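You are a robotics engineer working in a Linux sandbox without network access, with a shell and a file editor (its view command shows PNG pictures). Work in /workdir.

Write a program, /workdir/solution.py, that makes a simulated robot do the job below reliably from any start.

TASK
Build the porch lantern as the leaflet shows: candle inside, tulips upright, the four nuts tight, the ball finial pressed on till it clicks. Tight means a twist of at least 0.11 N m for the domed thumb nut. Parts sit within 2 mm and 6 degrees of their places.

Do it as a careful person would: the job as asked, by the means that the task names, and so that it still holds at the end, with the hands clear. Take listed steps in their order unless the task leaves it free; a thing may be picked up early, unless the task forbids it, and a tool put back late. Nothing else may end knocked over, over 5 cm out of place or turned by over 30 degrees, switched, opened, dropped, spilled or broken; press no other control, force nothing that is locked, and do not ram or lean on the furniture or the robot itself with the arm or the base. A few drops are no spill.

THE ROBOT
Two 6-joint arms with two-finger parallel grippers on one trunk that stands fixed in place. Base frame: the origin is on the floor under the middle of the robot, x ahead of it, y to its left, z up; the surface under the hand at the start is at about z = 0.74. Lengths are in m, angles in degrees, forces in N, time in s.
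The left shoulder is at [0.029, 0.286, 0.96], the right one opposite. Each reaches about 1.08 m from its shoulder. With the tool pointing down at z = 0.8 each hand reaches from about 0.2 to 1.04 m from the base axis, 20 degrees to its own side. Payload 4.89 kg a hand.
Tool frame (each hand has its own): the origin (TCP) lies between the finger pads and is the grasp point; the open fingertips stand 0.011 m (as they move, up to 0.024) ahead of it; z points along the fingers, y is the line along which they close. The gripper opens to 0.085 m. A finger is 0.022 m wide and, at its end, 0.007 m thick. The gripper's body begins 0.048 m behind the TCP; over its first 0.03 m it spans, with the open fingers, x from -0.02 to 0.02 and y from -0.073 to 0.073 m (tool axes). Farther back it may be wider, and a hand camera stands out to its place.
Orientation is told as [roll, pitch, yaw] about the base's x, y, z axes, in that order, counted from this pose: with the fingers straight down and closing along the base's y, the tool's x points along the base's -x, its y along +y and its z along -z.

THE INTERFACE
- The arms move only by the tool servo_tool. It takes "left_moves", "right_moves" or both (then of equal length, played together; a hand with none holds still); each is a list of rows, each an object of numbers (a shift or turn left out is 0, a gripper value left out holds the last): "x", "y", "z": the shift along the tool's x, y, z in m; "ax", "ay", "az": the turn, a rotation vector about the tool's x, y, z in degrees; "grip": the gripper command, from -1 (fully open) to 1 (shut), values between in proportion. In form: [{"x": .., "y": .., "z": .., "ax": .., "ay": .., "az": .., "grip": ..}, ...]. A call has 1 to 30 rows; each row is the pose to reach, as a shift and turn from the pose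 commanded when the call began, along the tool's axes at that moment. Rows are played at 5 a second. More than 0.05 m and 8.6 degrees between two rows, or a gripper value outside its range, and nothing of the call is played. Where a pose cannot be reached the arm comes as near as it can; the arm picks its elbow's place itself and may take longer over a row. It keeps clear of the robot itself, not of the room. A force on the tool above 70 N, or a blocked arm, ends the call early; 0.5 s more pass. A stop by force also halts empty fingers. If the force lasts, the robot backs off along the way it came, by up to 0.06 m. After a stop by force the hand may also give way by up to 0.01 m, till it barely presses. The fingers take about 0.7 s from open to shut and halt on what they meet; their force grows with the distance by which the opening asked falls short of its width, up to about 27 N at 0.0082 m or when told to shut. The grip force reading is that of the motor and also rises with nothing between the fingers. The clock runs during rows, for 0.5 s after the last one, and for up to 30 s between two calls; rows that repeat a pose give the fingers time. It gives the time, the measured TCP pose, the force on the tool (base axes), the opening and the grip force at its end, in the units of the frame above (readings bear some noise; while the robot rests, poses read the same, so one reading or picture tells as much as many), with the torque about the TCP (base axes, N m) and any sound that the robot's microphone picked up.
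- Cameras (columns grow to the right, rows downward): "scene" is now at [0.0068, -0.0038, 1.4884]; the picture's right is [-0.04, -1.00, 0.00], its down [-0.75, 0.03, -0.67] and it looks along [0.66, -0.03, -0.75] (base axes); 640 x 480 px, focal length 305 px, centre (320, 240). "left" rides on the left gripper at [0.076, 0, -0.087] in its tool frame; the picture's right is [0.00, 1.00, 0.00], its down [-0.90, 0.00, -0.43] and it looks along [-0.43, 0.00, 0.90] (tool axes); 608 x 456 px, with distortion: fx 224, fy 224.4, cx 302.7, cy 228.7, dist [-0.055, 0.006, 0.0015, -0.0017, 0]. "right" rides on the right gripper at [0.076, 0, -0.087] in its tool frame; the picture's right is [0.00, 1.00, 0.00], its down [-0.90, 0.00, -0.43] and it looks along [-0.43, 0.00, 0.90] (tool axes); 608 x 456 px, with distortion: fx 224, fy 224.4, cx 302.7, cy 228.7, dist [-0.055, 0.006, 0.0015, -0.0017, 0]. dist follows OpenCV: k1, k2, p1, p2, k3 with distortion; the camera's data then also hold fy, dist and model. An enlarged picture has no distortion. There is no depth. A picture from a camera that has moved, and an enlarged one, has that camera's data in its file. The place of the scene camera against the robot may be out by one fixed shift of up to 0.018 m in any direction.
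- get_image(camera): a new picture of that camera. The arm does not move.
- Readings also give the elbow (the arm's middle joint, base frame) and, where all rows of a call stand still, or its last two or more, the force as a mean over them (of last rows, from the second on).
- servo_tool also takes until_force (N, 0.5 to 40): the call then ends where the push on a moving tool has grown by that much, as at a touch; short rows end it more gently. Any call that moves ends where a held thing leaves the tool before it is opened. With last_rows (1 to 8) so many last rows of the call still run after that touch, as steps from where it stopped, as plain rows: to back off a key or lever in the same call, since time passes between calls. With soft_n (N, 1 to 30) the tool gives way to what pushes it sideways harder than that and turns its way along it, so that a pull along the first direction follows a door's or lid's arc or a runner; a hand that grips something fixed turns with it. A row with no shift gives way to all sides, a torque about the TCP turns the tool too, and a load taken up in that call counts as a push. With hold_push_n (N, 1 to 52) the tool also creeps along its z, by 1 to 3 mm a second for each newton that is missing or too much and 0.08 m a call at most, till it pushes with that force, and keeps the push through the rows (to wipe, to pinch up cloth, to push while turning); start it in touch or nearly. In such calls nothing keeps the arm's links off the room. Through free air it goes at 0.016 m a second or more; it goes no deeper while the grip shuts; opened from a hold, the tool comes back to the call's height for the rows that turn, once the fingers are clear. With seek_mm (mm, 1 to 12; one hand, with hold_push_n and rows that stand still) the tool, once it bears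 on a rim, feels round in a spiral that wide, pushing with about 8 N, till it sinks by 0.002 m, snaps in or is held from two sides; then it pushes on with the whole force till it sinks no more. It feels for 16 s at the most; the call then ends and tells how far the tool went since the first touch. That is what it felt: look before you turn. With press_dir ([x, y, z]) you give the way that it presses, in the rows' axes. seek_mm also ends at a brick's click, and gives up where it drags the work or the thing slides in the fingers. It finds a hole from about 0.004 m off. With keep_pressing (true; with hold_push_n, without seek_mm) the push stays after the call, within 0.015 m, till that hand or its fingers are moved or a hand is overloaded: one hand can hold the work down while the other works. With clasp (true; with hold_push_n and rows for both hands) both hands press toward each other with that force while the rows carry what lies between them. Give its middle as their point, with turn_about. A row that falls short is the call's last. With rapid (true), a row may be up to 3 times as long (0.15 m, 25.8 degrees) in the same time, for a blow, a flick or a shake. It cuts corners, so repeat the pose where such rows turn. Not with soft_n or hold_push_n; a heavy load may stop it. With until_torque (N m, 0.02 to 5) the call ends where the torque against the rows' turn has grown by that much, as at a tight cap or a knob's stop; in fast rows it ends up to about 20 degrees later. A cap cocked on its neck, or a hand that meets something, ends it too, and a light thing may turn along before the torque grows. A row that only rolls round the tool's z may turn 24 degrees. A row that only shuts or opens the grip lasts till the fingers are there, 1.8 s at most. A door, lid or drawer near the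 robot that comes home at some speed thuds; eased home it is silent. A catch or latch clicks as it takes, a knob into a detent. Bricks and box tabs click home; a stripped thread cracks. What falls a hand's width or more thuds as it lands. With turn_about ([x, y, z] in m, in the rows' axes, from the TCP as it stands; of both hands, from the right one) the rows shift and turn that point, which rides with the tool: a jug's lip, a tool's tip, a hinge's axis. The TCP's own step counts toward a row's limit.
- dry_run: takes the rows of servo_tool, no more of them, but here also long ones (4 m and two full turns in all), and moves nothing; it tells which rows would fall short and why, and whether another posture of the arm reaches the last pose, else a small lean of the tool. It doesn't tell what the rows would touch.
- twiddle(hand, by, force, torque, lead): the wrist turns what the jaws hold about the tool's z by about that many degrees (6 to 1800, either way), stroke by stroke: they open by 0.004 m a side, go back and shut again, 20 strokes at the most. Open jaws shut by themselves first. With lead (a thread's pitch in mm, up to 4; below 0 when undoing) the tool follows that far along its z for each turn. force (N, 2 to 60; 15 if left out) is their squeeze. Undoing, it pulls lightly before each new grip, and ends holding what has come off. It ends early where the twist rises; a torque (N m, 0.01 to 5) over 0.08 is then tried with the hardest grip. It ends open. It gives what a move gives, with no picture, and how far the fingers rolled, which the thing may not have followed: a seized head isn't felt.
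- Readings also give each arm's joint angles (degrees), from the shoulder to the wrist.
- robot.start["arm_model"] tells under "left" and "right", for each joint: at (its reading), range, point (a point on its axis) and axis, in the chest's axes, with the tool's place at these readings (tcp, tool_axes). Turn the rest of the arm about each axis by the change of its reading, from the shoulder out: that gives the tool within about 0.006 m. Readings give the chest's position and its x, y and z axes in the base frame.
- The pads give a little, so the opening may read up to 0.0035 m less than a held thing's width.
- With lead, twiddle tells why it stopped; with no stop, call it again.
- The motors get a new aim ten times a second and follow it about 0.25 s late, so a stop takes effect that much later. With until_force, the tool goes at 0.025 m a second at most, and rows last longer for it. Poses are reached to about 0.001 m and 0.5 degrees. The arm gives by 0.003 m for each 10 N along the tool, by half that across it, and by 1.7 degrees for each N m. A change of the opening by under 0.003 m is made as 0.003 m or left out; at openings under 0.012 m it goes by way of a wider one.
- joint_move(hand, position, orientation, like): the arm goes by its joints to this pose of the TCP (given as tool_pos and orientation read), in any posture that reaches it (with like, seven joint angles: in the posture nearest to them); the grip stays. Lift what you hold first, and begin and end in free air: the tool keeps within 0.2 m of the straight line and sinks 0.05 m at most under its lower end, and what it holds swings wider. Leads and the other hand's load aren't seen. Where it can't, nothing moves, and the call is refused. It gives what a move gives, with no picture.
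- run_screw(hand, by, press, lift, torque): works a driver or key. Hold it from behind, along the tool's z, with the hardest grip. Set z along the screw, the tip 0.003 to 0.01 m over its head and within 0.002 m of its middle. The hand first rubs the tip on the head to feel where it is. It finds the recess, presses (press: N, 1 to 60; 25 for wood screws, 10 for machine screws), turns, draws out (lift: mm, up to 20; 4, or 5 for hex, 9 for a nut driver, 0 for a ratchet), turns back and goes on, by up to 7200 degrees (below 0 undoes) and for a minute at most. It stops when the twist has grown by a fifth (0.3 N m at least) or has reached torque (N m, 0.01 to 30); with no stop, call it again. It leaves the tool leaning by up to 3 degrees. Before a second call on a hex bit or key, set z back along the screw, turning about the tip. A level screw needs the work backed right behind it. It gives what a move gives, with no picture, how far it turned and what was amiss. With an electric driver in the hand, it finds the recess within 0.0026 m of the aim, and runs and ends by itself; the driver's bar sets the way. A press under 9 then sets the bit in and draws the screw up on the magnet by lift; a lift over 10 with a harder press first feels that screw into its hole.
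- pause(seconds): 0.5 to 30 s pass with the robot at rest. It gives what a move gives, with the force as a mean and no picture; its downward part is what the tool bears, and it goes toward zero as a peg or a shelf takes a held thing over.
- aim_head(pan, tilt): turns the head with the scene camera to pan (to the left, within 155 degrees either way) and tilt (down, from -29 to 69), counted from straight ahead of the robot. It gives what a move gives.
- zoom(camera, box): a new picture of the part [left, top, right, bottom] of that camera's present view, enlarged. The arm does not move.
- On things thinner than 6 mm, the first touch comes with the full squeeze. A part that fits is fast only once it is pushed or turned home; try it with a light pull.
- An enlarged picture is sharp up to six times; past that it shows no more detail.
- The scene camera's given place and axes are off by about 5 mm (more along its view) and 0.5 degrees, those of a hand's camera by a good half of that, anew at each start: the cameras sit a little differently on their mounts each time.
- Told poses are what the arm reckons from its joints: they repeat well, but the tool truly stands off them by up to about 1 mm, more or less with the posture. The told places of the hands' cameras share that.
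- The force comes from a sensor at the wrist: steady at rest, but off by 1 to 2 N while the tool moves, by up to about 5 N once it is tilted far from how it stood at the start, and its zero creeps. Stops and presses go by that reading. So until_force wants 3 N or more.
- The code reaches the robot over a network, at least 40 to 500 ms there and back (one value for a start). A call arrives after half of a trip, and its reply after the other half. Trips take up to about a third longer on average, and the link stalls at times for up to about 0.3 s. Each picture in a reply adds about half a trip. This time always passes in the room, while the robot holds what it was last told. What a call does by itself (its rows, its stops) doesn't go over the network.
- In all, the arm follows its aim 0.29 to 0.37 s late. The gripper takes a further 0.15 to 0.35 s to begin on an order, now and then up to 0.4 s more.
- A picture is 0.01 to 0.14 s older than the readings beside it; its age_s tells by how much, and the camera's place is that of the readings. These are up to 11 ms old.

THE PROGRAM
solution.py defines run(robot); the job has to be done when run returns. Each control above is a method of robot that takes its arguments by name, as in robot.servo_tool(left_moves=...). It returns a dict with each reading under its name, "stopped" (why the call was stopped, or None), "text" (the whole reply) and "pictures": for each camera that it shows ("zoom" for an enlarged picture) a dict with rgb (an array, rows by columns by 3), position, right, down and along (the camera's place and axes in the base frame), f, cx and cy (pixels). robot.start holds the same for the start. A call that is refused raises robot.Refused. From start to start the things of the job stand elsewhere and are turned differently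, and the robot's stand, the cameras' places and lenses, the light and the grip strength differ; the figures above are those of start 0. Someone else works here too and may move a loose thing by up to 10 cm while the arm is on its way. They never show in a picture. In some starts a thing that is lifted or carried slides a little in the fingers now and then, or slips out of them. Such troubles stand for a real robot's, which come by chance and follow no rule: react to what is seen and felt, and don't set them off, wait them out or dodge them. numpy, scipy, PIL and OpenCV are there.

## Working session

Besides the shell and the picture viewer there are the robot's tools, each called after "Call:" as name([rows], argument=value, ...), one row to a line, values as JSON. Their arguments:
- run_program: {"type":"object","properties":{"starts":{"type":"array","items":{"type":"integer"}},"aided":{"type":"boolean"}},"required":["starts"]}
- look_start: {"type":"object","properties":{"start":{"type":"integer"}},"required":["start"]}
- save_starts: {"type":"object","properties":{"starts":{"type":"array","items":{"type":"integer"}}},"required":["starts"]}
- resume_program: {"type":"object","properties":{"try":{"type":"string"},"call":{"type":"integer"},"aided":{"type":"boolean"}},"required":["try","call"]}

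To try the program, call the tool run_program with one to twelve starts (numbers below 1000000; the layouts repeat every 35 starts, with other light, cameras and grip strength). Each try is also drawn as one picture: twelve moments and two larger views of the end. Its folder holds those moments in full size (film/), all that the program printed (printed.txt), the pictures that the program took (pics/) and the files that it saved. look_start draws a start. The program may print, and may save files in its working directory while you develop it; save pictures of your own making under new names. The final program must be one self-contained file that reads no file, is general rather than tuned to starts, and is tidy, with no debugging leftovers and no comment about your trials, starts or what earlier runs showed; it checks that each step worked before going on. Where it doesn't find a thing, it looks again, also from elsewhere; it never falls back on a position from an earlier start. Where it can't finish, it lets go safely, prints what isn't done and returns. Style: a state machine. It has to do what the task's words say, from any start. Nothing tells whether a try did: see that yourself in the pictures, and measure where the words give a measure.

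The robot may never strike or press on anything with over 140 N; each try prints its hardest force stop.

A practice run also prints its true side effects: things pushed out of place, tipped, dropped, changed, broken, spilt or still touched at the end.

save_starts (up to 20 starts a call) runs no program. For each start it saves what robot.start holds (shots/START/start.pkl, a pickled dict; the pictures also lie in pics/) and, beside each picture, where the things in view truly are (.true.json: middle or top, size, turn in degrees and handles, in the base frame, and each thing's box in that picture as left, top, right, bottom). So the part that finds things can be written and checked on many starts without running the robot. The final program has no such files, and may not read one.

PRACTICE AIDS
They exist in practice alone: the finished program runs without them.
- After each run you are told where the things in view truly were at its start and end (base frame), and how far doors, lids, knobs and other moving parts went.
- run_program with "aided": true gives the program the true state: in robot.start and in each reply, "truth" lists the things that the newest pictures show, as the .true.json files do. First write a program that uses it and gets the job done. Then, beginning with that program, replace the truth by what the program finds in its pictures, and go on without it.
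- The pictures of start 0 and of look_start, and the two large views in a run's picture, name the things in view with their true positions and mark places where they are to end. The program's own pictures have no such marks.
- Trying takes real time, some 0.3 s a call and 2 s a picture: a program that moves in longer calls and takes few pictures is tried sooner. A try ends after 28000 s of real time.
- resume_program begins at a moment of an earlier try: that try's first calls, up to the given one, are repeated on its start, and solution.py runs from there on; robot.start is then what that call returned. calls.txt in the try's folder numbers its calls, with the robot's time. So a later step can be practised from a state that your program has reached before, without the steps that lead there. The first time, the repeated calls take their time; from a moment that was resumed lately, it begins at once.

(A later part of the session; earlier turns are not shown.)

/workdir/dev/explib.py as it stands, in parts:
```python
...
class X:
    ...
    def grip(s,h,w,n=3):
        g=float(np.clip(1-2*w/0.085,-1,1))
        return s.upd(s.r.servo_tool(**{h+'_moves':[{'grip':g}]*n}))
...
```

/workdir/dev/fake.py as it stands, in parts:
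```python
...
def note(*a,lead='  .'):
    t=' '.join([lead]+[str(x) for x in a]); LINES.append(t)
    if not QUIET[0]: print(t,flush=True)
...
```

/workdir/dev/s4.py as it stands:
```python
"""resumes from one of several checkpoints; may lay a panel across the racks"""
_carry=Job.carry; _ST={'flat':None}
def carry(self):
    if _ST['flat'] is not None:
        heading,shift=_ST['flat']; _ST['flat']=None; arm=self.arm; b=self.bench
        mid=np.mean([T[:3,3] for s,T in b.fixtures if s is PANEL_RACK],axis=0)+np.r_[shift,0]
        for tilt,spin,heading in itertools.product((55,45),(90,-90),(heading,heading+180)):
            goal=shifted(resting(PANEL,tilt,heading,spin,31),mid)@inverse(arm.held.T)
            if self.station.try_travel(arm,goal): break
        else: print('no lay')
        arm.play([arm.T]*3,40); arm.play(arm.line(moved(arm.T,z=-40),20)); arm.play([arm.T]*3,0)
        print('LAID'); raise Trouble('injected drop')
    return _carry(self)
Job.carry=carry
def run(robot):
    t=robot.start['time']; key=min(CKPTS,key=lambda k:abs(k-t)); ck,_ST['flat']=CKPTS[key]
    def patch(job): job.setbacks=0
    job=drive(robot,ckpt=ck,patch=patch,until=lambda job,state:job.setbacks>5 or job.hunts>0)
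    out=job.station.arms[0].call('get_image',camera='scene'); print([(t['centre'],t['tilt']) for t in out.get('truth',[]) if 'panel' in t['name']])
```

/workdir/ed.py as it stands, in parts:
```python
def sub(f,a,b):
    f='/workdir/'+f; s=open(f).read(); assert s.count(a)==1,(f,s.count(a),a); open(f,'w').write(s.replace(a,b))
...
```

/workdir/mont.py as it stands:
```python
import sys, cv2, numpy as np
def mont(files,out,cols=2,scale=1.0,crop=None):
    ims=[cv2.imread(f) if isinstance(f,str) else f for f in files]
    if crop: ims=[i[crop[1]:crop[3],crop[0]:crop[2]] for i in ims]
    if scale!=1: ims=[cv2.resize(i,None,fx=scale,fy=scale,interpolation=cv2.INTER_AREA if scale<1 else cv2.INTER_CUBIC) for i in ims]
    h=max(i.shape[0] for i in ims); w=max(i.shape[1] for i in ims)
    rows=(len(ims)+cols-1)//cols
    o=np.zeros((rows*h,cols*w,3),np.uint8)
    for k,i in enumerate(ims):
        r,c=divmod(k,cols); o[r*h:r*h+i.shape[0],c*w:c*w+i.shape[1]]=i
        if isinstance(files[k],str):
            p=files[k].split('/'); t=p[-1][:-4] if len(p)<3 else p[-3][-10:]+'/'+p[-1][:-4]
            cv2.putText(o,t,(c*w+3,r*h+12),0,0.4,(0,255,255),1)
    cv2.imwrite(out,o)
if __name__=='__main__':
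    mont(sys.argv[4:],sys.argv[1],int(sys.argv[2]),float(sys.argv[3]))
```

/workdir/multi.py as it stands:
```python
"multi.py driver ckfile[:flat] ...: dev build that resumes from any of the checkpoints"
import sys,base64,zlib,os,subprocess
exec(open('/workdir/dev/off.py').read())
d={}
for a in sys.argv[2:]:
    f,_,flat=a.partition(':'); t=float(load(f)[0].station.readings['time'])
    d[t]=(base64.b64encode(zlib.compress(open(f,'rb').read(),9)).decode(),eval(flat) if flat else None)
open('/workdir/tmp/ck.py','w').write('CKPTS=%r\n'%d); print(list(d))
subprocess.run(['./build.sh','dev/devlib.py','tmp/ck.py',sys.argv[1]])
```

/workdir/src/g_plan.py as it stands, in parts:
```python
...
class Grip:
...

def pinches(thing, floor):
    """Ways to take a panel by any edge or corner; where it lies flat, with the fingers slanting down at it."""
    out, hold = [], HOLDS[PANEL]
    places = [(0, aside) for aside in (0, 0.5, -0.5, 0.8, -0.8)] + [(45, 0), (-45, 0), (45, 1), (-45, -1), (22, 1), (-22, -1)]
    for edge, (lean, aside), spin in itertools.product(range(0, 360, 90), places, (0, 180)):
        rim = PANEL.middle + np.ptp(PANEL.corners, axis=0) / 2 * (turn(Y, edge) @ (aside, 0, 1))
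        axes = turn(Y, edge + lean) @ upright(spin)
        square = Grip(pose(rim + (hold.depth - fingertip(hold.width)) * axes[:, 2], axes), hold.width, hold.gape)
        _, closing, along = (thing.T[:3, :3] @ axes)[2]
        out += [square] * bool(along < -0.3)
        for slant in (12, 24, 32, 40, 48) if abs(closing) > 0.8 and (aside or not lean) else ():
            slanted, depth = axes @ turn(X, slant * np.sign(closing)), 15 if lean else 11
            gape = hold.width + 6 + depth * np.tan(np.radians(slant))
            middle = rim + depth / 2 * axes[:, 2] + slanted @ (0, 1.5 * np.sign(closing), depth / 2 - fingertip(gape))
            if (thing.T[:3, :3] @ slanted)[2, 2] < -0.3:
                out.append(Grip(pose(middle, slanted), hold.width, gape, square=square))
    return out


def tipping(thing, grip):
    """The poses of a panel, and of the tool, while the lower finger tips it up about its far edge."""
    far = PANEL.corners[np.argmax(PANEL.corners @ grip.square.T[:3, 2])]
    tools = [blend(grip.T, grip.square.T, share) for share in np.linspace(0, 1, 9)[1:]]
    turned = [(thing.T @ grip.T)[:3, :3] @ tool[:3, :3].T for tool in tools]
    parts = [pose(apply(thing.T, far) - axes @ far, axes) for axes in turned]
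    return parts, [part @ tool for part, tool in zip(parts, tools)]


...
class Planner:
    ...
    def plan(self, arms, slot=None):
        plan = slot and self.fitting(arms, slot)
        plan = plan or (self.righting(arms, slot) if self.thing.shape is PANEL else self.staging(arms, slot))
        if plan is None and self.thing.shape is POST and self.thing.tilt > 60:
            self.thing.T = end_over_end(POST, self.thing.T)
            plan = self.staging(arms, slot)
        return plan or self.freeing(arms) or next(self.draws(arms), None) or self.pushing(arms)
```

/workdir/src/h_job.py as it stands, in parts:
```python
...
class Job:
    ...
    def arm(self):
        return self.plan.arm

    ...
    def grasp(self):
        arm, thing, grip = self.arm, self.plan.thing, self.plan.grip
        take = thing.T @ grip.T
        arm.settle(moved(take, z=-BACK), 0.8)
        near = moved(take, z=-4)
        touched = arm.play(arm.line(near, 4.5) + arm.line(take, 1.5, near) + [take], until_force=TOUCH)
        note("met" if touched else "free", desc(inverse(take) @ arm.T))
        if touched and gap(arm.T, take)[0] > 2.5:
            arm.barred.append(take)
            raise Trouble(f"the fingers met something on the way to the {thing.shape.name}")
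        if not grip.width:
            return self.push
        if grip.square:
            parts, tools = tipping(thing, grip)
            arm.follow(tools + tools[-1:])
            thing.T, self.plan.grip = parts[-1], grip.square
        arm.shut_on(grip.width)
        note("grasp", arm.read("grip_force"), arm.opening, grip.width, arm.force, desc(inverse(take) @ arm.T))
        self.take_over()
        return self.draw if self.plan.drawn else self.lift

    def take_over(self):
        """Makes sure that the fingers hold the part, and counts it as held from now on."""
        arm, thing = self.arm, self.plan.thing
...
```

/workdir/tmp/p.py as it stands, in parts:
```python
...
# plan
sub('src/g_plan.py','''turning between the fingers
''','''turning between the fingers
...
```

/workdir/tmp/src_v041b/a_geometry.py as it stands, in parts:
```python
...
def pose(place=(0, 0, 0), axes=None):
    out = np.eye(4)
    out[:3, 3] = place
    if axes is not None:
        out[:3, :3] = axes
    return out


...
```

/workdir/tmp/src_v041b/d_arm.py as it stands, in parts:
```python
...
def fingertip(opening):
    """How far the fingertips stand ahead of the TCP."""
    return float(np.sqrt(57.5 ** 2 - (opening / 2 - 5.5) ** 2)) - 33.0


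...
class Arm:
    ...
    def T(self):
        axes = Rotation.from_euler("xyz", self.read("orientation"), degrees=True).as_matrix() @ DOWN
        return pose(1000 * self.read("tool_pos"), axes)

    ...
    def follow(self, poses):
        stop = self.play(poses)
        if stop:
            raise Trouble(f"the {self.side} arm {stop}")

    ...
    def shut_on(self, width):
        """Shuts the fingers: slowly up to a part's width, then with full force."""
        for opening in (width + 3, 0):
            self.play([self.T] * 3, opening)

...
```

```bash
cd /workdir && sed -n 270,520p src/h_job.py
```

```text
        """Feels the part into its place; if it lands on a rim, it goes up again to be lined up anew."""
        slot = self.slot
        self.arm.heard, self.fast, engaged = "", False, slot.entry - 12
        if engaged > 6:
            if not self.lower(TOUCH, (engaged, 1.6)) or self.height() < engaged + 6:
                for _ in range(3):
                    if self.height() > slot.sunk and self.gripping():
                        self.lower(FIRM, (5, 5.0), (-4, 1.5))
        elif self.lower(TOUCH, (-4, 1.2)) and slot.shape is NUT and slot.sunk < self.height() < slot.entry - 0.5:
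            self.lower(FIRM, (-4, 1.2))
        if not self.gripping():
            return self.release
        if self.height() > slot.sunk:
            return self.missed
        return {NUT: self.run_down, FINIAL: self.press}.get(slot.shape, self.release)

    def missed(self):
        arm, slot = self.arm, self.slot
        self.misses += 1
        if self.misses % len(FEELERS) == 0:
            raise Trouble(f"the {slot.shape.name} sticks {self.height():.1f} mm over its seat")
        arm.go(shifted(arm.T, (slot.entry + 8 - self.height()) * Z), 8)
        return self.align

    def twist(self, angle, torque, lead=0.0):
        """Turns the nut between the fingers, and tells whether it has stood the torque."""
        reply = self.arm.call("twiddle", hand=self.arm.side, by=angle, force=27, torque=torque, lead=lead)
        note("twiddle", angle, torque, reply["fingers rolled"], reply["strokes"], reply["stopped"])
        return "torque asked" in (reply["stopped"] or "")

    def run_down(self):
        """Runs the nut down its rod, until it bears on the frame."""
        self.arm.held = None
        for _ in range(4):
            if self.twist(1800, SNUG, PITCH):
                break
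        return self.release

    def tighten(self):
        """Turns the nut on until the wrist feels that it is tight."""
        self.straddle(0.0)
        felt = 0.0
        for angle in (30, 90, 270, 720):
            if felt < SNUG:
                self.twist(angle, AMPLE)
                felt = max(felt, self.strain())
        log(f"the nut stands {felt:.2f} N m")
        self.fast = felt >= TIGHT
        self.setbacks += not self.fast
        return self.release

    def strain(self):
        """Turns the nut in small steps with the hardest grip, and tells the greatest twist felt."""
        arm, felt = self.arm, []
        start, idle = arm.T, arm.read("torque")[2]
        arm.shut_on(self.plan.grip.width)
        for angle in range(3, 31, 3):
            arm.play([start @ level(0, 0, 0, angle)] * 2)
            felt.append(arm.read("torque")[2])
            if felt[-1] - idle > AMPLE:
                break
        note("strain", arm.read("grip_force"), idle, np.array(felt))
        arm.set_opening(self.plan.grip.gape)
        note("unloaded", arm.read("torque")[2])
        return max(felt) - (idle + arm.read("torque")[2]) / 2

    def ease_off(self):
        """Turns a nut that has stuck high on its rod back a little, to run it down anew."""
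        self.setbacks += 1
        self.straddle(self.proud)
        self.twist(-200, 2 * AMPLE, -PITCH)
        return self.run_down

    def straddle(self, height):
        """Brings the open fingers round the nut on its rod, closing across the lantern's diagonal if they can."""
        arm, seat = self.arm, shifted(self.bench.base @ self.slot.T, height * Z)
        grip = grips(Thing(NUT, seat), seat[2, 3], 0)[0].T
        takes = [seat @ level(0, 0, 0, yaw) @ grip for yaw in (45, 225, 135, 315)]
        for take in sorted(takes[:2], key=lambda T: gap(T, arm.T)[1]) + takes[2:]:
            solved = arm.chain.solve(take)
            if solved and abs(solved[0][5]) < 135 and self.station.try_travel(arm, shifted(take, 33 * Z)):
                self.station.find_lantern(arm, self.slot)
                take = shifted(take, (self.bench.base @ self.slot.T - seat)[:3, 3] * (1, 1, 0))
                arm.settle(shifted(take, 20 * Z), 0.4)
                if not arm.play(arm.line(take, 3.0) + [take], until_force=TOUCH):
                    return
        raise Trouble("no way to get round the nut")

    def press(self):
        """Pushes the finial on, as far as the fingers' hold on it allows."""
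        self.lower(PRESS, (-6, 0.6))
        self.fast = self.arm.clicked
        return self.release

    def push_home(self):
        """Presses on the finial with the shut fingers till it clicks."""
        arm, seat = self.arm, self.bench.base @ self.slot.T
        crown = Thing(FINIAL, seat).top
        axes = swing(arm.T[:3, 2], -Z) @ arm.T[:3, :3]
        at = lambda height: pose((*seat[:2, 3], crown + fingertip(0) + height), axes)
        arm.set_opening(0)
        self.station.travel(arm, at(22))
        arm.settle(at(14), 0.6)
        pressed = arm.play(arm.line(at(-14), 1.0), until_force=PRESS)
        note("push", pressed, arm.heard, arm.T[2, 3] - at(0)[2, 3])
        self.fast = arm.clicked or bool(pressed)
        self.setbacks += not self.fast
        arm.go(at(25), 8)
        return self.release

    def let_go(self):
        arm = self.arm
        arm.set_opening(self.plan.grip.gape)
        arm.held = None
        arm.rise(50)

    def release(self):
        self.let_go()
        return self.check

    def check(self):
        """Looks whether the part sits in its place; if it doesn't, it is taken anew."""
        bench, slot, shape = self.bench, self.slot, self.slot.shape
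        best = self.station.measure_fitted(self.arm, slot)
        off = inverse(bench.base @ slot.T) @ best.T
        self.proud, in_line = off[2, 3], norm(off[:2, 3]) < 3.0 and angle_between(off[:3, 2], Z) < 5
        if best.merit < 0.3:
            bench.lose(Thing(shape, bench.base @ slot.T))
            raise Trouble(f"the {shape.name} is not in its place")
        if shape in SMALL and in_line and self.proud < slot.sunk and not self.fast:
            if self.setbacks > SETBACKS:
                return self.finish
            return self.push_home if shape is FINIAL else self.tighten if self.proud < 2.0 else self.ease_off
        if not in_line or self.proud > 3.5:
            bench.add(shape, best.T)
            raise Trouble(f"the {shape.name} does not sit right")
        bench.fitted.append(Thing(shape, slot.T))
        self.steps[0].remove(slot)
        self.setbacks = self.hunts = 0
        self.station.unbar()
        log(f"fitted a {shape.name}")
        return self.choose

    def set_down(self):
        """Leaves the held part on a free spot of the mat, to be taken anew."""
        arm, goal = self.arm, self.plan.goal
        above = lambda height: shifted(goal, height * Z) @ inverse(arm.held.T)
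        self.station.travel(arm, above(25))
        self.station.measure_held(arm)
        arm.go(above(6), 8)
        arm.play(arm.line(above(-12), 0.8), until_force=3.0)
        note("down", self.held.bottom - self.bench.mat[2, 3], arm.force)
        return self.leave

    def leave(self):
        shape = self.arm.held.shape
        self.plan.thing = self.bench.add(shape, unspun(shape, self.plan.goal))
        self.setbacks += 0.5
        if shape is PANEL and self.setbacks < SETBACKS:
            return self.regrip
        self.let_go()
        return self.choose

    def regrip(self):
        """Takes a standing panel anew without letting it topple: the fingers part a little and slide along it."""
        arm, thing = self.arm, self.plan.thing
        planner = Planner(self.station, thing)
        self.plan = planner.fitting([arm], self.slot, sliding(arm, arm.T, grips)) \
            or planner.righting([arm], self.slot, sliding(arm, arm.T, pinches)) or self.plan
        arm.set_opening(13)
        arm.held = None
        arm.go(thing.T @ self.plan.grip.T, 6)
        arm.shut_on(self.plan.grip.width)
        self.station.measure([arm.look(around(thing, 14))], thing)
        thing.T = shifted(thing.T, (self.bench.floor(thing.middle) - thing.bottom) * Z)
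        self.take_over()
        return self.lift

    def recover(self):
        """Brings the working hand up and clear, and looks at what has become of things."""
        station, bench = self.station, self.bench
        if not bench.surveyed:
            return self.survey
        if self.plan is None:
            return self.choose
        arm, spot = self.arm, self.plan.thing.middle
        if arm.held and self.gripping():
            again = self.plan.slot and int(self.setbacks) % 2 and self.setbacks <= SETBACKS
            return self.retry if again else self.set_aside
        if arm.held:
            spot = self.held.middle
            bench.lose(self.held)
            arm.held = None
        elif self.setbacks > 2:
            arm.barred.append(self.plan.thing.T @ self.plan.grip.T)
        if arm.T[2, 3] < bench.skyline() + 40:
            arm.set_opening(max(arm.opening, self.plan.grip.gape))
            arm.play(arm.line(shifted(arm.T, (bench.skyline() + 45 - arm.T[2, 3]) * Z), 12))
        self.plan = None
        if not bench.lost:
            bench.verify(station.overviews(spot * (1, 1, 0) + bench.mat[2, 3] * Z, 190, (0,)))
        return self.choose

    def raise_load(self):
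        self.arm.go(shifted(self.arm.T, max(self.bench.skyline() + 30 - self.held.bottom, 5) * Z), 8)

    def retry(self):
        """Looks round, and goes on with the part that is still in the hand."""
        self.raise_load()
        view = self.arm.look(apply(self.bench.base, rectangle(200, 200, 0)))
        view.blockers.append((self.arm.held.shape.solids, self.held.T, 2.0))
        self.bench.verify([view])
        return self.carry

    def set_aside(self):
        """Finds a spot for the part that is still in the hand."""
        self.raise_load()
        (planner, grip), shape = self.planner(), self.arm.held.shape
        puts = (planner.setting_down(self.arm, grip, tilt) for tilt in (0.0, LYING.get(shape, 90.0)))
        put = planner.standing(self.arm, grip, self.slot) if shape is PANEL else next(filter(None, puts), None)
        if put is None:
            raise Trouble(f"no room to set the {shape.name} down")
        self.plan.goal, self.plan.slot = put[1], None
        return self.set_down

    def abort(self):
        """Lowers whatever is still in a hand till it rests on something, and lets it go."""
        for arm in self.station.arms:
            if arm.held:
                drop = Thing(arm.held.shape, arm.T @ arm.held.T).bottom - self.bench.mat[2, 3] + MAT_THICKNESS
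                arm.play(arm.line(shifted(arm.T, -drop * Z), 4.0), until_force=TOUCH)
                self.let_go()
        return self.finish

    def finish(self):
        for arm in self.station.arms if self.bench.mat is not None else ():
            self.station.park(arm)
        return self.report

    def report(self):
        undone = [slot.shape.name for step in self.steps for slot in step]
        log("not done: " + ", ".join(undone) if undone else "the lantern is built")


def run(robot):
    job = Job(robot)
    state = job.survey
    while state:
        state = job.advance(state)
```

```bash
cd /workdir && sed -n 397p solution.py && python3 - <<'E'
from ed import sub
sub('src/g_plan.py','''    places = [(0, aside) for aside in (0, 0.5, -0.5, 0.8, -0.8)] + [(45, 0), (-45, 0), (45, 1), (-45, -1), (22, 1), (-22, -1)]
''','''    places = [(0, aside) for aside in (0, 0.5, -0.5, 0.8, -0.8)]
    places += [(45, 0), (-45, 0), (45, 1), (-45, -1), (22, 1), (-22, -1)]
''')
sub('src/g_plan.py','def pinches(thing, floor):','def pinches(thing, _):')
E
grep -n -B6 -A6 "$(sed -n 397p solution.py | cut -c1-60 | sed 's/[][\\*.]/\\&/g')" src/b_shapes.py src/c_vision.py
```

```text
TULIP = np.array([(side * x, 0, z) for x, z in ((3.5, 80), (3.5, 88), (12, 70), (12, 24), (24, 42)) for side in (-1, 1)])
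src/b_shapes.py-219-    s.solids.append(Solid(np.r_[face, face + 6 * X]))
src/b_shapes.py-220-    return s
src/b_shapes.py-221-
src/b_shapes.py-222-
src/b_shapes.py-223-MAT, LEAFLET = make_mat(), make_leaflet()
src/b_shapes.py-224-PANEL_RACK = [box((-35.5, 35.5), side, (0, 15.5)) for side in ((-11.5, -3), (3, 11.5))]
src/b_shapes.py:225:TULIP = np.array([(side * x, 0, z) for x, z in ((3.5, 80), (3.5, 88), (12, 70), (12, 24), (24, 42)) for side in (-1, 1)])
src/b_shapes.py-226-POST_PEG = [box((-3, 3), (-3, 3), (0, 16))]
src/b_shapes.py-227-FRAME_RESTS = [box(side, (-40.5, 40.5), (-12, 0)) for side in ((-60.5, -49.5), (49.5, 60.5))]
src/b_shapes.py-228-BASE, HOLDER, CANDLE, POST, PANEL = make_base(), make_holder(), make_candle(), make_post(), make_panel()
src/b_shapes.py-229-FRAME, NUT, ROOF, FINIAL = make_frame(), make_nut(), make_roof(), make_finial()
src/b_shapes.py-230-
```

```bash
cd /workdir && python3 multi.py dev/s4.py "runs/042_start7/ck0285_choose.pkl:(270,(-5,-10))" && ls -la solution.py
```

```text
[677.1]
-rw-r--r-- 1 agent agent 151822 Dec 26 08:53 solution.py
```

Call:
resume_program(try="042_start7", call=285, aided=true)

```text
start 7: the program ran to its end; ended at 992 s after 93 calls; force stops 0; side effects: fl panel3 is still touched; picture: runs/049_start7/film.png
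truly, at the start (base frame, m): lantern base middle [0.682, 0.003, 0.828], turned 19.0 degrees; candle holder middle [0.634, -0.334, 0.758], turned -59.0 degrees; battery candle middle [0.519, -0.227, 0.78], turned 94.0 degrees; grooved corner post middle [0.648, 0.141, 0.809], turned -91.0 degrees; tulip panel middle [0.619, -0.139, 0.807], turned -91.0 degrees; grooved corner post middle [0.728, 0.14, 0.809], turned -91.0 degrees; tulip panel middle [0.664, -0.139, 0.807], turned -91.0 degrees; grooved corner post middle [0.649, 0.201, 0.809], turned -1.0 degrees; tulip panel middle [0.709, -0.14, 0.807], turned -91.0 degrees; grooved corner post middle [0.729, 0.2, 0.809], turned -1.0 degrees; tulip panel middle [0.754, -0.141, 0.807], turned -91.0 degrees; lantern top frame middle [0.726, 0.315, 0.766], turned -91.0 degrees; lantern roof middle [0.814, -0.278, 0.778], turned -39.0 degrees; domed thumb nut middle [0.768, 0.126, 0.756], turned 22.0 degrees; domed thumb nut middle [0.525, 0.225, 0.756], turned 71.0 degrees; domed thumb nut middle [0.537, 0.101, 0.756], turned -120.0 degrees
truly, at the end (base frame, m): lantern base middle [0.681, 0.004, 0.828], turned 18.0 degrees; candle holder middle [0.681, 0.004, 0.776], turned -36.0 degrees; battery candle middle [0.681, 0.005, 0.801], turned 101.0 degrees; grooved corner post middle [0.714, 0.067, 0.827], turned -162.0 degrees; tulip panel middle [0.728, 0.02, 0.828], turned -72.0 degrees; grooved corner post middle [0.618, 0.036, 0.827], turned -72.0 degrees; tulip panel middle [0.696, -0.043, 0.828], turned 17.0 degrees; grooved corner post middle [0.744, -0.029, 0.827], turned 108.0 degrees; tulip panel middle [0.667, 0.052, 0.828], turned -162.0 degrees; grooved corner post middle [0.649, -0.059, 0.827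], turned 18.0 degrees; tulip panel middle [0.59, -0.299, 0.794], turned -173.0 degrees; lantern top frame middle [0.726, 0.315, 0.766], turned -91.0 degrees; lantern roof middle [0.814, -0.278, 0.778], turned -38.0 degrees; domed thumb nut middle [0.768, 0.126, 0.756], turned 22.0 degrees; domed thumb nut middle [0.525, 0.225, 0.756], turned 71.0 degrees; domed thumb nut middle [0.537, 0.101, 0.756], turned -120.0 degrees
LAID
carry: injected drop
grasp: the fingers missed the panel
the panel is gone from its place
set_down: the right arm stopped in row 7 (right hand): the held thing left the tool; the commanded pose is now the measured one
grasp: the fingers missed the panel
locate: the panel is not where it was
[([0.728, 0.02, 0.828], 0), ([0.696, -0.043, 0.828], 0), ([0.667, 0.052, 0.828], 0), ([0.59, -0.299, 0.794], 89)]
```

View /workdir/runs/049_start7/film.png

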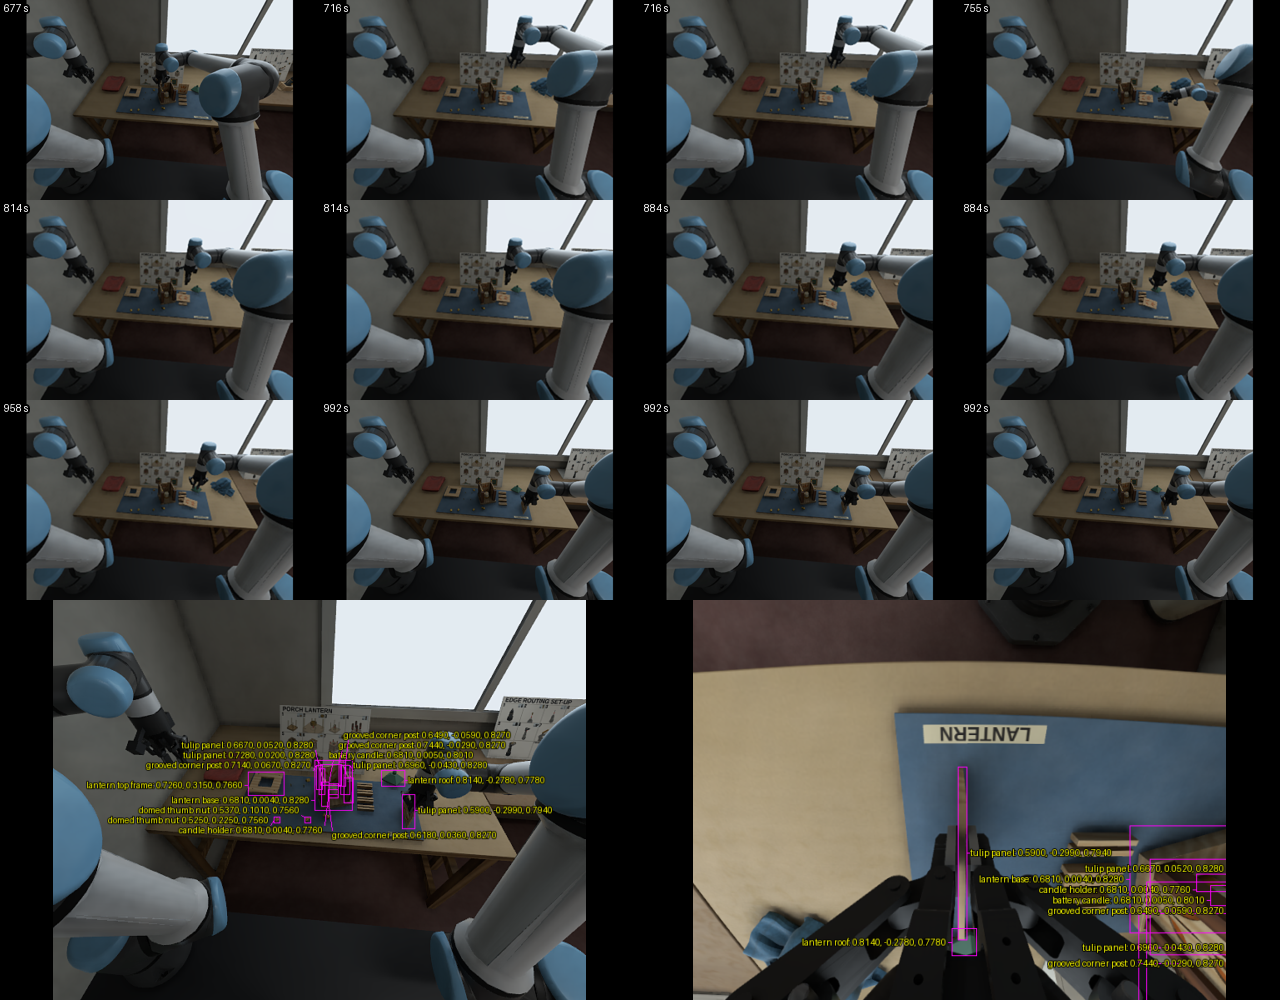

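```bash
cd /workdir && cat runs/049_start7/log.txt | cut -c1-200 | tail -70; ls runs/049_start7/pics | tail -40
```

```text
  . tulip 0.8 0.29
  . measure panel [ 641.53 -144.69  772.48   99.65    1.96  -12.  ] 0.7 0.81 96
 [343 t=884 k116] approach panel right
  . plan stage [-49.37  14.87  29.   132.   -90.     0.  ] [ 587.13 -164.91  783.96 -139.98    9.65 -102.33] -86.31
  . tulip 0.56 0.31
  . tulip 0.69 0.29
  . measure panel [ 641.52 -144.79  772.62   99.9     1.94  -12.  ] 0.76 0.84 191
 [346 t=892 k117] grasp panel right
  . free [-0.12  0.1  -0.38  0.11  0.16  0.2 ]
  . grasp 17.5 0.0 5.2 [0.4 1.  1. ] [ -0.16 -59.87 -16.15   0.03  -0.15  -0.17]
# grasp: the fingers missed the panel
  . 
 [351 t=904 k117] recover panel right
  . verify frame [725.33 314.51 765.84] 0.0 0.0 0
  . verify roof [ 813.54 -277.47  778.71] 0.73 0.98 182
  . verify finial [557.76  22.74 758.81] 0.85 1.0 33
  . verify nut [524.4  224.67 756.96] 0.0 0.0 0
  . verify nut [536.79 101.06 756.93] 0.0 0.0 0
  . verify nut [767.31 126.42 756.93] 0.0 0.0 0
  . verify nut [519.22 282.45 756.95] 0.0 0.0 0
  . verify panel [ 645.17 -209.51  793.09] 0.5 0.78 112
  . lantern [-0.12 -0.13 -0.03 -0.    0.    0.22] 0.66 0.68 436
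 [355 t=914 k118] choose panel 
 [355 t=914 k118] locate panel right
  . tulip 0.5 0.5
  . tulip 0.5 0.5
  . tulip 0.5 0.5
  . measure panel [ 661.41 -151.07  792.44 -163.79   89.88   92.91] 0.4 0.73 95
# locate: the panel is not where it was
  . 
 [357 t=918 k119] recover panel right
 [357 t=918 k119] choose panel 
 [357 t=918 k119] hunt panel 
  . verify frame [725.33 314.51 765.84] 0.0 0.0 0
  . verify roof [ 813.54 -277.47  778.71] 0.71 0.98 364
  . verify finial [557.76  22.74 758.81] 0.83 1.0 33
  . verify nut [524.4  224.67 756.96] 0.0 0.0 0
  . verify nut [536.79 101.06 756.93] 0.0 0.0 0
  . verify nut [767.31 126.42 756.93] 0.0 0.0 0
  . verify nut [519.22 282.45 756.95] 0.0 0.0 0
  . lantern [-0.1  -0.32 -0.01 -0.    0.    0.1 ] 0.65 0.69 466
  . tulip 0.3 0.88
  . tulip 0.3 0.88
  . tulip 0.5 0.5
  . found a panel [ 633.9 -203.8  764.5] tilt 100.23 merit 0.87
 [361 t=927 k123] choose panel 
 [361 t=927 k123] locate panel right
  . tulip 0.8 0.29
  . tulip 0.8 0.29
  . tulip 0.8 0.29
  . tulip 0.8 0.29
  . measure panel [ 647.62 -147.72  771.71   99.33    2.09  -13.33] 0.7 0.81 96
 [363 t=958 k124] approach panel right
  . plan stage [-49.37  14.87  29.    48.    90.     0.  ] [ 592.8  -166.61  783.48  140.12   -9.32   76.32] -92.18
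  . tulip 0.57 0.32
  . tulip 0.74 0.3
  . tulip 0.74 0.3
  . tulip 0.74 0.3
  . measure panel [ 647.73 -147.72  772.01   99.4     2.13  -13.39] 0.74 0.83 187
 [366 t=967 k125] grasp panel right
  . free [-0.66 -0.06  0.44  0.1  -0.24  0.13]
  . grasp 20.0 5.2 5.2 [1.1 0.8 2.7] [ -0.38  59.1  -17.07  -0.57  -0.11  -0.02]
 [371 t=979 k125] lift panel right
  . held SLID [-0.45 -0.96  3.79 -0.99 -1.46  0.08] 0.87 0.96 40 0.8 0.87
 [373 t=981 k126] set_down panel right
  . held  [-0.07  0.09  0.03  0.13 -0.06 -0.13] 0.9 0.95 39 0.9 0.95
  . down 2.95 [ 1.9 -1.   0.3]
 [377 t=992 k127] leave panel right
 [377 t=992 k127] regrip panel right
  . EXTRA get_image {'taken': ''}
353_zoom.json
353_zoom.png
363_zoom.json
363_zoom.png
365_zoom.json
365_zoom.png
367_zoom.json
367_zoom.png
370_zoom.json
370_zoom.png
373_zoom.json
373_zoom.png
381_zoom.json
381_zoom.png
384_zoom.json
384_zoom.png
386_zoom.json
386_zoom.png
389_zoom.json
389_zoom.png
392_zoom.json
392_zoom.png
401_zoom.json
401_zoom.png
403_zoom.json
403_zoom.png
405_zoom.json
405_zoom.png
407_zoom.json
407_zoom.png
410_zoom.json
410_zoom.png
413_zoom.json
413_zoom.png
420_zoom.json
420_zoom.png
422_zoom.json
422_zoom.png
425_scene.json
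425_scene.png
```

```bash
cd /workdir && cat runs/049_start7/log.txt | cut -c1-170 | grep -v "tulip\|verify" | head -75; sed -n 290,345p runs/049_start7/calls.txt | cut -c1-150
```

```text
 [285 t=677 k94] choose panel right
 [285 t=677 k94] locate panel right
  . measure panel [ 753.91 -141.05  748.78   -0.03   -0.01   89.17] 0.88 0.84 98
 [287 t=680 k95] approach panel right
  . plan fit [  0.     0.   104.43 180.     0.   180.  ] [ 753.86 -141.07  853.21 -179.97    0.01  -90.83] 11.4
  . measure panel [ 754.   -141.02  748.69   -0.02   -0.01   89.13] 0.86 0.92 186
 [289 t=686 k96] grasp panel right
  . free [ 0.15 -0.24  0.32 -0.12 -0.29 -0.06]
  . grasp 19.1 4.9 5.2 [ 0.2 -0.4 -0.6] [ 0.05 -0.24  0.32 -0.02 -0.29 -0.06]
 [293 t=694 k96] lift panel right
  . held  [ 0.2  -0.26  0.06  0.   -0.01 -0.01] 0.78 1.0 60 0.78 0.81
 [295 t=696 k97] carry panel right
# carry: injected drop
  . 
 [299 t=708 k97] recover panel right
 [301 t=712 k97] choose panel 
 [301 t=712 k97] hunt panel 
  . lantern [-0.79 -0.19  0.01 -0.01  0.    0.08] 0.66 0.73 566
  . found a panel [ 681.4 -170.5  768.7] tilt 90.25 merit 0.85
 [305 t=721 k101] choose panel 
 [305 t=721 k101] locate panel right
  . measure panel [ 683.19 -112.2   768.17   90.43    0.03   -1.68] 0.81 0.79 91
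 [307 t=745 k102] approach panel right
  . plan stage [ -34.8    11.28  125.73 -148.      0.   -180.  ] [ 644.71 -236.93  778.52  121.57   -0.03  178.32] -86.05
  . measure panel [ 683.21 -112.24  767.46   90.09   -0.06   -1.73] 0.82 0.85 208
 [310 t=753 k103] grasp panel right
  . free [-0.09  0.12  0.02 -0.11 -0.11  0.14]
  . grasp 17.4 0.0 5.2 [2.2 1.2 0.4] [ 0.41 57.48 -6.61 -0.11 -0.11  0.14]
# grasp: the fingers missed the panel
  . 
 [315 t=764 k103] recover panel right
# the panel is gone from its place
  . lantern [ 0.17  0.11 -0.02 -0.01 -0.   -0.04] 0.68 0.74 497
 [319 t=773 k104] choose panel 
 [319 t=773 k104] hunt panel 
  . lantern [-0.23  0.05  0.   -0.01  0.    0.02] 0.67 0.73 691
  . found a panel [ 682.8 -144.4  769.4] tilt 89.31 merit 0.88
 [323 t=780 k108] choose panel 
 [323 t=780 k108] locate panel right
  . measure panel [687.29 -86.3  768.22  90.36   0.01  -4.41] 0.82 0.79 91
 [325 t=814 k109] approach panel right
  . plan stage [ -34.8    11.28  125.73 -148.      0.   -180.  ] [ 642.91 -209.04  778.72  121.64   -0.01  175.59] -86.01
  . measure panel [687.32 -86.32 767.68  90.06  -0.03  -4.43] 0.82 0.85 208
 [328 t=822 k110] grasp panel right
  . free [-0.3   0.16 -0.08 -0.34  0.06  0.23]
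  . grasp 19.8 5.6 5.2 [ 2.2  0.8 -0.1] [ 0.13 57.55 -6.12  0.36  0.52 -0.17]
 [334 t=835 k110] lift panel right
  . held SLID [ 0.59 -1.15 -1.45  2.09 -0.19 -1.06] 0.62 0.97 45 0.38 0.62
 [336 t=836 k111] set_down panel right
# set_down: the right arm stopped in row 7 (right hand): the held thing left the tool; the commanded pose is now the measured one
  . 
 [337 t=839 k111] recover panel right
 [337 t=839 k111] choose panel 
 [337 t=839 k111] hunt panel 
  . lantern [-0.    0.28 -0.02 -0.01  0.01 -0.08] 0.66 0.76 819
  . found a panel [ 629.1 -200.7  763.8] tilt 100.21 merit 0.83
 [341 t=848 k115] choose panel 
 [341 t=848 k115] locate panel right
  . measure panel [ 641.53 -144.69  772.48   99.65    1.96  -12.  ] 0.7 0.81 96
 [343 t=884 k116] approach panel right
  . plan stage [-49.37  14.87  29.   132.   -90.     0.  ] [ 587.13 -164.91  783.96 -139.98    9.65 -102.33] -86.31
  . measure panel [ 641.52 -144.79  772.62   99.9     1.94  -12.  ] 0.76 0.84 191
 [346 t=892 k117] grasp panel right
  . free [-0.12  0.1  -0.38  0.11  0.16  0.2 ]
  . grasp 17.5 0.0 5.2 [0.4 1.  1. ] [ -0.16 -59.87 -16.15   0.03  -0.15  -0.17]
# grasp: the fingers missed the panel
  . 
 [351 t=904 k117] recover panel right
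  . lantern [-0.12 -0.13 -0.03 -0.    0.    0.22] 0.66 0.68 436
 [355 t=914 k118] choose panel 
 [355 t=914 k118] locate panel right
  . measure panel [ 661.41 -151.07  792.44 -163.79   89.88   92.91] 0.4 0.73 95
# locate: the panel is not where it was
  . 
 [357 t=918 k119] recover panel right
290 687.2 s servo_tool
291 690.9 s servo_tool
292 692.6 s servo_tool
293 694.3 s servo_tool
294 695.8 s servo_tool
295 695.9 s zoom
296 702.4 s servo_tool
297 704.3 s servo_tool
298 705.6 s servo_tool
299 707.5 s servo_tool
300 709.2 s servo_tool
301 711.5 s servo_tool
302 715.6 s servo_tool
303 715.9 s zoom
304 720.8 s servo_tool
305 720.9 s zoom
306 744.8 s servo_tool
307 745.0 s zoom
308 746.8 s servo_tool
309 753.2 s servo_tool
310 753.3 s zoom
311 754.9 s servo_tool
312 758.6 s servo_tool
313 761.1 s servo_tool
314 762.8 s servo_tool
315 764.5 s servo_tool
316 766.1 s servo_tool
317 769.0 s servo_tool
318 773.4 s servo_tool
319 773.5 s zoom
320 775.5 s servo_tool
321 775.6 s zoom
322 780.5 s servo_tool
323 780.6 s zoom
324 813.8 s servo_tool
325 813.9 s zoom
326 815.8 s servo_tool
327 822.2 s servo_tool
328 822.3 s zoom
329 824.1 s servo_tool
330 825.4 s servo_tool
331 829.1 s servo_tool
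332 831.6 s servo_tool
333 833.3 s servo_tool
334 835.0 s servo_tool
335 836.5 s servo_tool
336 836.6 s zoom
337 838.9 s servo_tool
338 842.9 s servo_tool
339 843.0 s zoom
340 847.9 s servo_tool
341 848.0 s zoom
342 883.8 s servo_tool
343 883.9 s zoom
344 886.9 s servo_tool
345 892.5 s servo_tool
```

```bash
cd /workdir && grep -n -A14 "def shut_on\|def set_opening\|def follow" src/d_arm.py; ls runs/049_start7/pics/*.png | head -30; python3 mont.py tmp/m49.png 3 0.6 $(ls runs/049_start7/pics/*.png | sed -n '8,16p')
```

```text
195:    def follow(self, poses):
196-        stop = self.play(poses)
197-        if stop:
198-            raise Trouble(f"the {self.side} arm {stop}")
199-
200-    def go(self, goal, step=30.0):
201-        """A straight move."""
202-        self.follow(self.line(goal, step) + [goal])
203-
204-    def rise(self, height):
205-        """Goes straight up by a height, or by as much of it as the arm reaches."""
206-        goals = (shifted(self.T, share * height * Z) for share in (1, 0.85, 0.7, 0.55))
207-        self.go(next((T for T in goals if self.links(T)), shifted(self.T, 0.4 * height * Z)), 12)
208-
209-    def settle(self, goal, tolerance):
--
216:    def set_opening(self, opening):
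217-        if abs(self.opening - opening) > 1.5 or self.held:
218-            self.play([self.T] * 3, opening)
219-
220:    def shut_on(self, width):
221-        """Shuts the fingers: slowly up to a part's width, then with full force."""
222-        for opening in (width + 3, 0):
223-            self.play([self.T] * 3, opening)
224-
225-    def parts(self, T):
226-        """All of the arm's bodies at a tool pose."""
227-        solved = self.chain.solve(T)
228-        return self.hand(T, self.opening) + (solved[1] if solved else [])
229-
230-    def links(self, T):
231-        """The bodies from wrist to elbow at a tool pose; None if the arm can't take it."""
232-        solved = self.chain.solve(T)
233-        if solved is None or not self.chain.allows(solved[0]):
234-            return None
runs/049_start7/pics/327_zoom.png
runs/049_start7/pics/329_zoom.png
runs/049_start7/pics/331_zoom.png
runs/049_start7/pics/337_zoom.png
runs/049_start7/pics/346_zoom.png
runs/049_start7/pics/348_zoom.png
runs/049_start7/pics/350_zoom.png
runs/049_start7/pics/353_zoom.png
runs/049_start7/pics/363_zoom.png
runs/049_start7/pics/365_zoom.png
runs/049_start7/pics/367_zoom.png
runs/049_start7/pics/370_zoom.png
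runs/049_start7/pics/373_zoom.png
runs/049_start7/pics/381_zoom.png
runs/049_start7/pics/384_zoom.png
runs/049_start7/pics/386_zoom.png
runs/049_start7/pics/389_zoom.png
runs/049_start7/pics/392_zoom.png
runs/049_start7/pics/401_zoom.png
runs/049_start7/pics/403_zoom.png
runs/049_start7/pics/405_zoom.png
runs/049_start7/pics/407_zoom.png
runs/049_start7/pics/410_zoom.png
runs/049_start7/pics/413_zoom.png
runs/049_start7/pics/420_zoom.png
runs/049_start7/pics/422_zoom.png
runs/049_start7/pics/425_scene.png
```

View /workdir/tmp/m49.png

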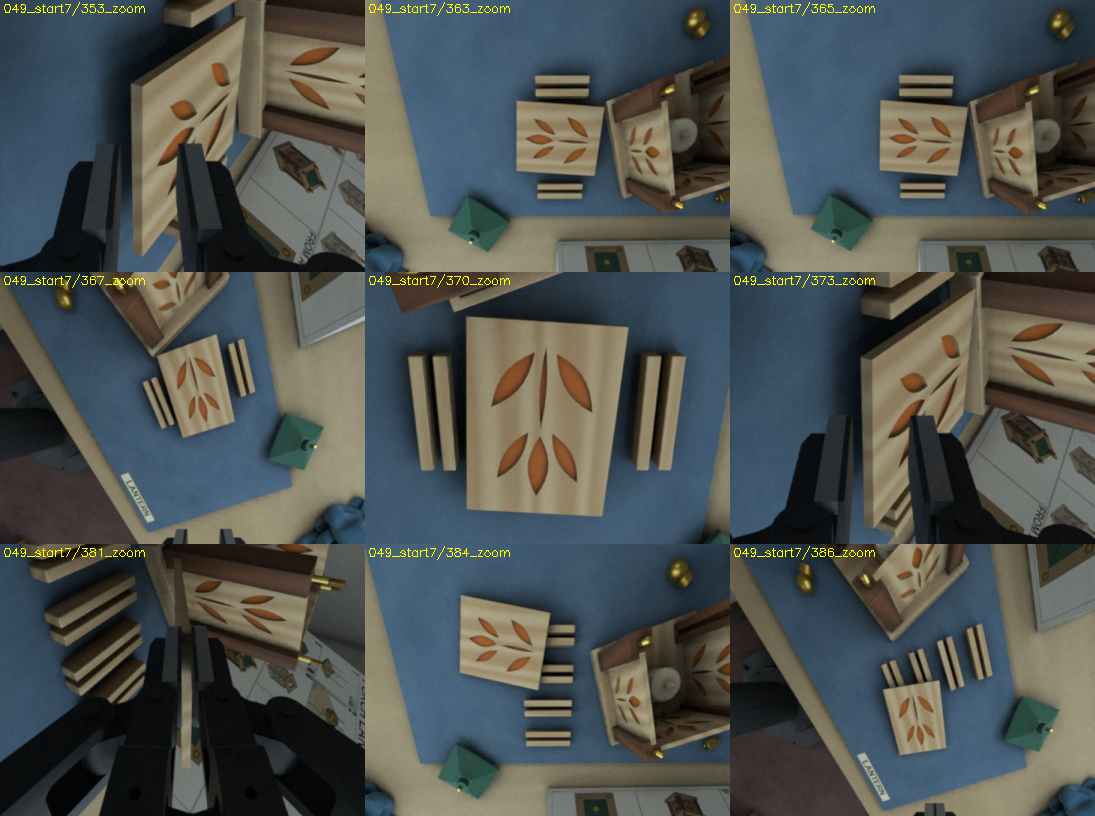

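```bash
cd /workdir && cp -r src tmp/src_v049 && python3 - <<'E'
from ed import sub
sub('src/g_plan.py','''        square = Grip(pose(rim + (hold.depth - fingertip(hold.width)) * axes[:, 2], axes), hold.width, hold.gape)
        _, closing, along = (thing.T[:3, :3] @ axes)[2]
        out += [square] * bool(along < -0.3)
''','''        square = lambda depth: Grip(pose(rim + (depth - fingertip(hold.width)) * axes[:, 2], axes), hold.width, hold.gape)
        _, closing, along = (thing.T[:3, :3] @ axes)[2]
        out += [square(hold.depth)] * bool(along < -0.3)
''')
sub('src/g_plan.py','gape, square=square))','gape, square=square(depth)))')
sub('src/g_plan.py','while the lower finger tips it up about its far edge','while the fingers tip it up about its far edge')
sub('src/h_job.py','''        if grip.square:
            parts, tools = tipping(thing, grip)
            arm.follow(tools + tools[-1:])
            thing.T, self.plan.grip = parts[-1], grip.square
        arm.shut_on(grip.width)
''','''        arm.shut_on(grip.width)
        if grip.square:
            note("pinched", arm.opening, arm.force)
            parts, tools = tipping(thing, grip)
            arm.follow(tools + tools[-1:] * 3)
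            thing.T, self.plan.grip = parts[-1], grip.square
''')
sub('src/b_shapes.py','''TULIP = np.array([(side * x, 0, z) for x, z in ((3.5, 80), (3.5, 88), (12, 70), (12, 24), (24, 42)) for side in (-1, 1)])''',
'''TULIP = np.array([(side * x, 0, z) for x, z in ((3.5, 80), (3.5, 88), (12, 70), (12, 24), (24, 42))
                  for side in (-1, 1)])''')
E
sed -i 's/job.setbacks>5 or job.hunts>0/job.setbacks>7 or job.hunts>0 or len(job.steps[0])==0 or job.slot.shape is FRAME/' dev/s4.py
sed -n 160,194p src/d_arm.py
python3 multi.py dev/s4.py "runs/042_start7/ck0285_choose.pkl:(270,(-5,-10))"
```

```text
            reply = getattr(self.robot, name)(**arguments)
        except self.robot.Refused as refusal:
            raise Trouble(f"{name} was refused: {refusal}")
        self.readings.update(reply)
        self.heard += str(reply.get("heard", ""))
        return reply

    def play(self, poses, opening=None, **options):
        """Runs through tool poses, one per row. Returns why it stopped early, or None."""
        poses = list(poses)
        while poses:
            back, rows = inverse(self.T), []
            while poses and len(rows) < 30:
                step = back @ poses[0]
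                twist = rotvec(step[:3, :3])
                if rows and norm(twist) > 150:
                    break
                poses.pop(0)
                rows.append(dict(zip(("x", "y", "z", "ax", "ay", "az"), map(float, np.r_[step[:3, 3] / 1000, twist]))))
                if opening is not None:
                    rows[-1]["grip"] = float(np.clip(1 - 2 * opening / WIDE, -1, 1))
            reply = self.call("servo_tool", **{f"{self.side}_moves": rows}, **options)
            if reply["stopped"]:
                return reply["stopped"]
            if poses and not np.less(gap(self.T, poses[0]), (49.5, 8.5)).all():
                note("CUT", desc(self.T), desc(poses[0]), reply["text"][-200:])
                break
        return None

    def line(self, goal, step=30.0, start=None):
        start = self.T if start is None else start
        distance, angle = gap(start, goal)
        count = max(1, int(np.ceil(max(distance / step, angle / 7.0))))
        return [blend(start, goal, (k + 1) / count) for k in range(count)]

[677.1]
```

Call:
resume_program(try="042_start7", call=285, aided=true)

```text
start 7: the program ran to its end; ended at 830 s after 62 calls; force stops 0; side effects: none; picture: runs/050_start7/film.png
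truly, at the start (base frame, m): lantern base middle [0.682, 0.003, 0.828], turned 19.0 degrees; candle holder middle [0.634, -0.334, 0.758], turned -59.0 degrees; battery candle middle [0.519, -0.227, 0.78], turned 94.0 degrees; grooved corner post middle [0.648, 0.141, 0.809], turned -91.0 degrees; tulip panel middle [0.619, -0.139, 0.807], turned -91.0 degrees; grooved corner post middle [0.728, 0.14, 0.809], turned -91.0 degrees; tulip panel middle [0.664, -0.139, 0.807], turned -91.0 degrees; grooved corner post middle [0.649, 0.201, 0.809], turned -1.0 degrees; tulip panel middle [0.709, -0.14, 0.807], turned -91.0 degrees; grooved corner post middle [0.729, 0.2, 0.809], turned -1.0 degrees; tulip panel middle [0.754, -0.141, 0.807], turned -91.0 degrees; lantern top frame middle [0.726, 0.315, 0.766], turned -91.0 degrees; lantern roof middle [0.814, -0.278, 0.778], turned -39.0 degrees; domed thumb nut middle [0.768, 0.126, 0.756], turned 22.0 degrees; domed thumb nut middle [0.525, 0.225, 0.756], turned 71.0 degrees; domed thumb nut middle [0.537, 0.101, 0.756], turned -120.0 degrees
truly, at the end (base frame, m): lantern base middle [0.681, 0.004, 0.828], turned 17.0 degrees; candle holder middle [0.681, 0.004, 0.776], turned -37.0 degrees; battery candle middle [0.681, 0.005, 0.801], turned 101.0 degrees; grooved corner post middle [0.714, 0.067, 0.827], turned -163.0 degrees; tulip panel middle [0.728, 0.019, 0.828], turned -72.0 degrees; grooved corner post middle [0.618, 0.037, 0.827], turned -73.0 degrees; tulip panel middle [0.696, -0.043, 0.828], turned 17.0 degrees; grooved corner post middle [0.743, -0.029, 0.827], turned 107.0 degrees; tulip panel middle [0.666, 0.052, 0.828], turned -163.0 degrees; grooved corner post middle [0.648, -0.059, 0.827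], turned 18.0 degrees; tulip panel middle [0.633, -0.01, 0.828], turned -72.0 degrees; lantern top frame middle [0.726, 0.315, 0.766], turned -91.0 degrees; lantern roof middle [0.814, -0.278, 0.778], turned -38.0 degrees; domed thumb nut middle [0.768, 0.126, 0.756], turned 22.0 degrees; domed thumb nut middle [0.525, 0.225, 0.756], turned 71.0 degrees; domed thumb nut middle [0.537, 0.101, 0.756], turned -120.0 degrees
LAID
carry: injected drop
[([0.728, 0.019, 0.828], 0), ([0.696, -0.043, 0.828], 0), ([0.666, 0.052, 0.828], 0), ([0.633, -0.01, 0.828], 0)]
```

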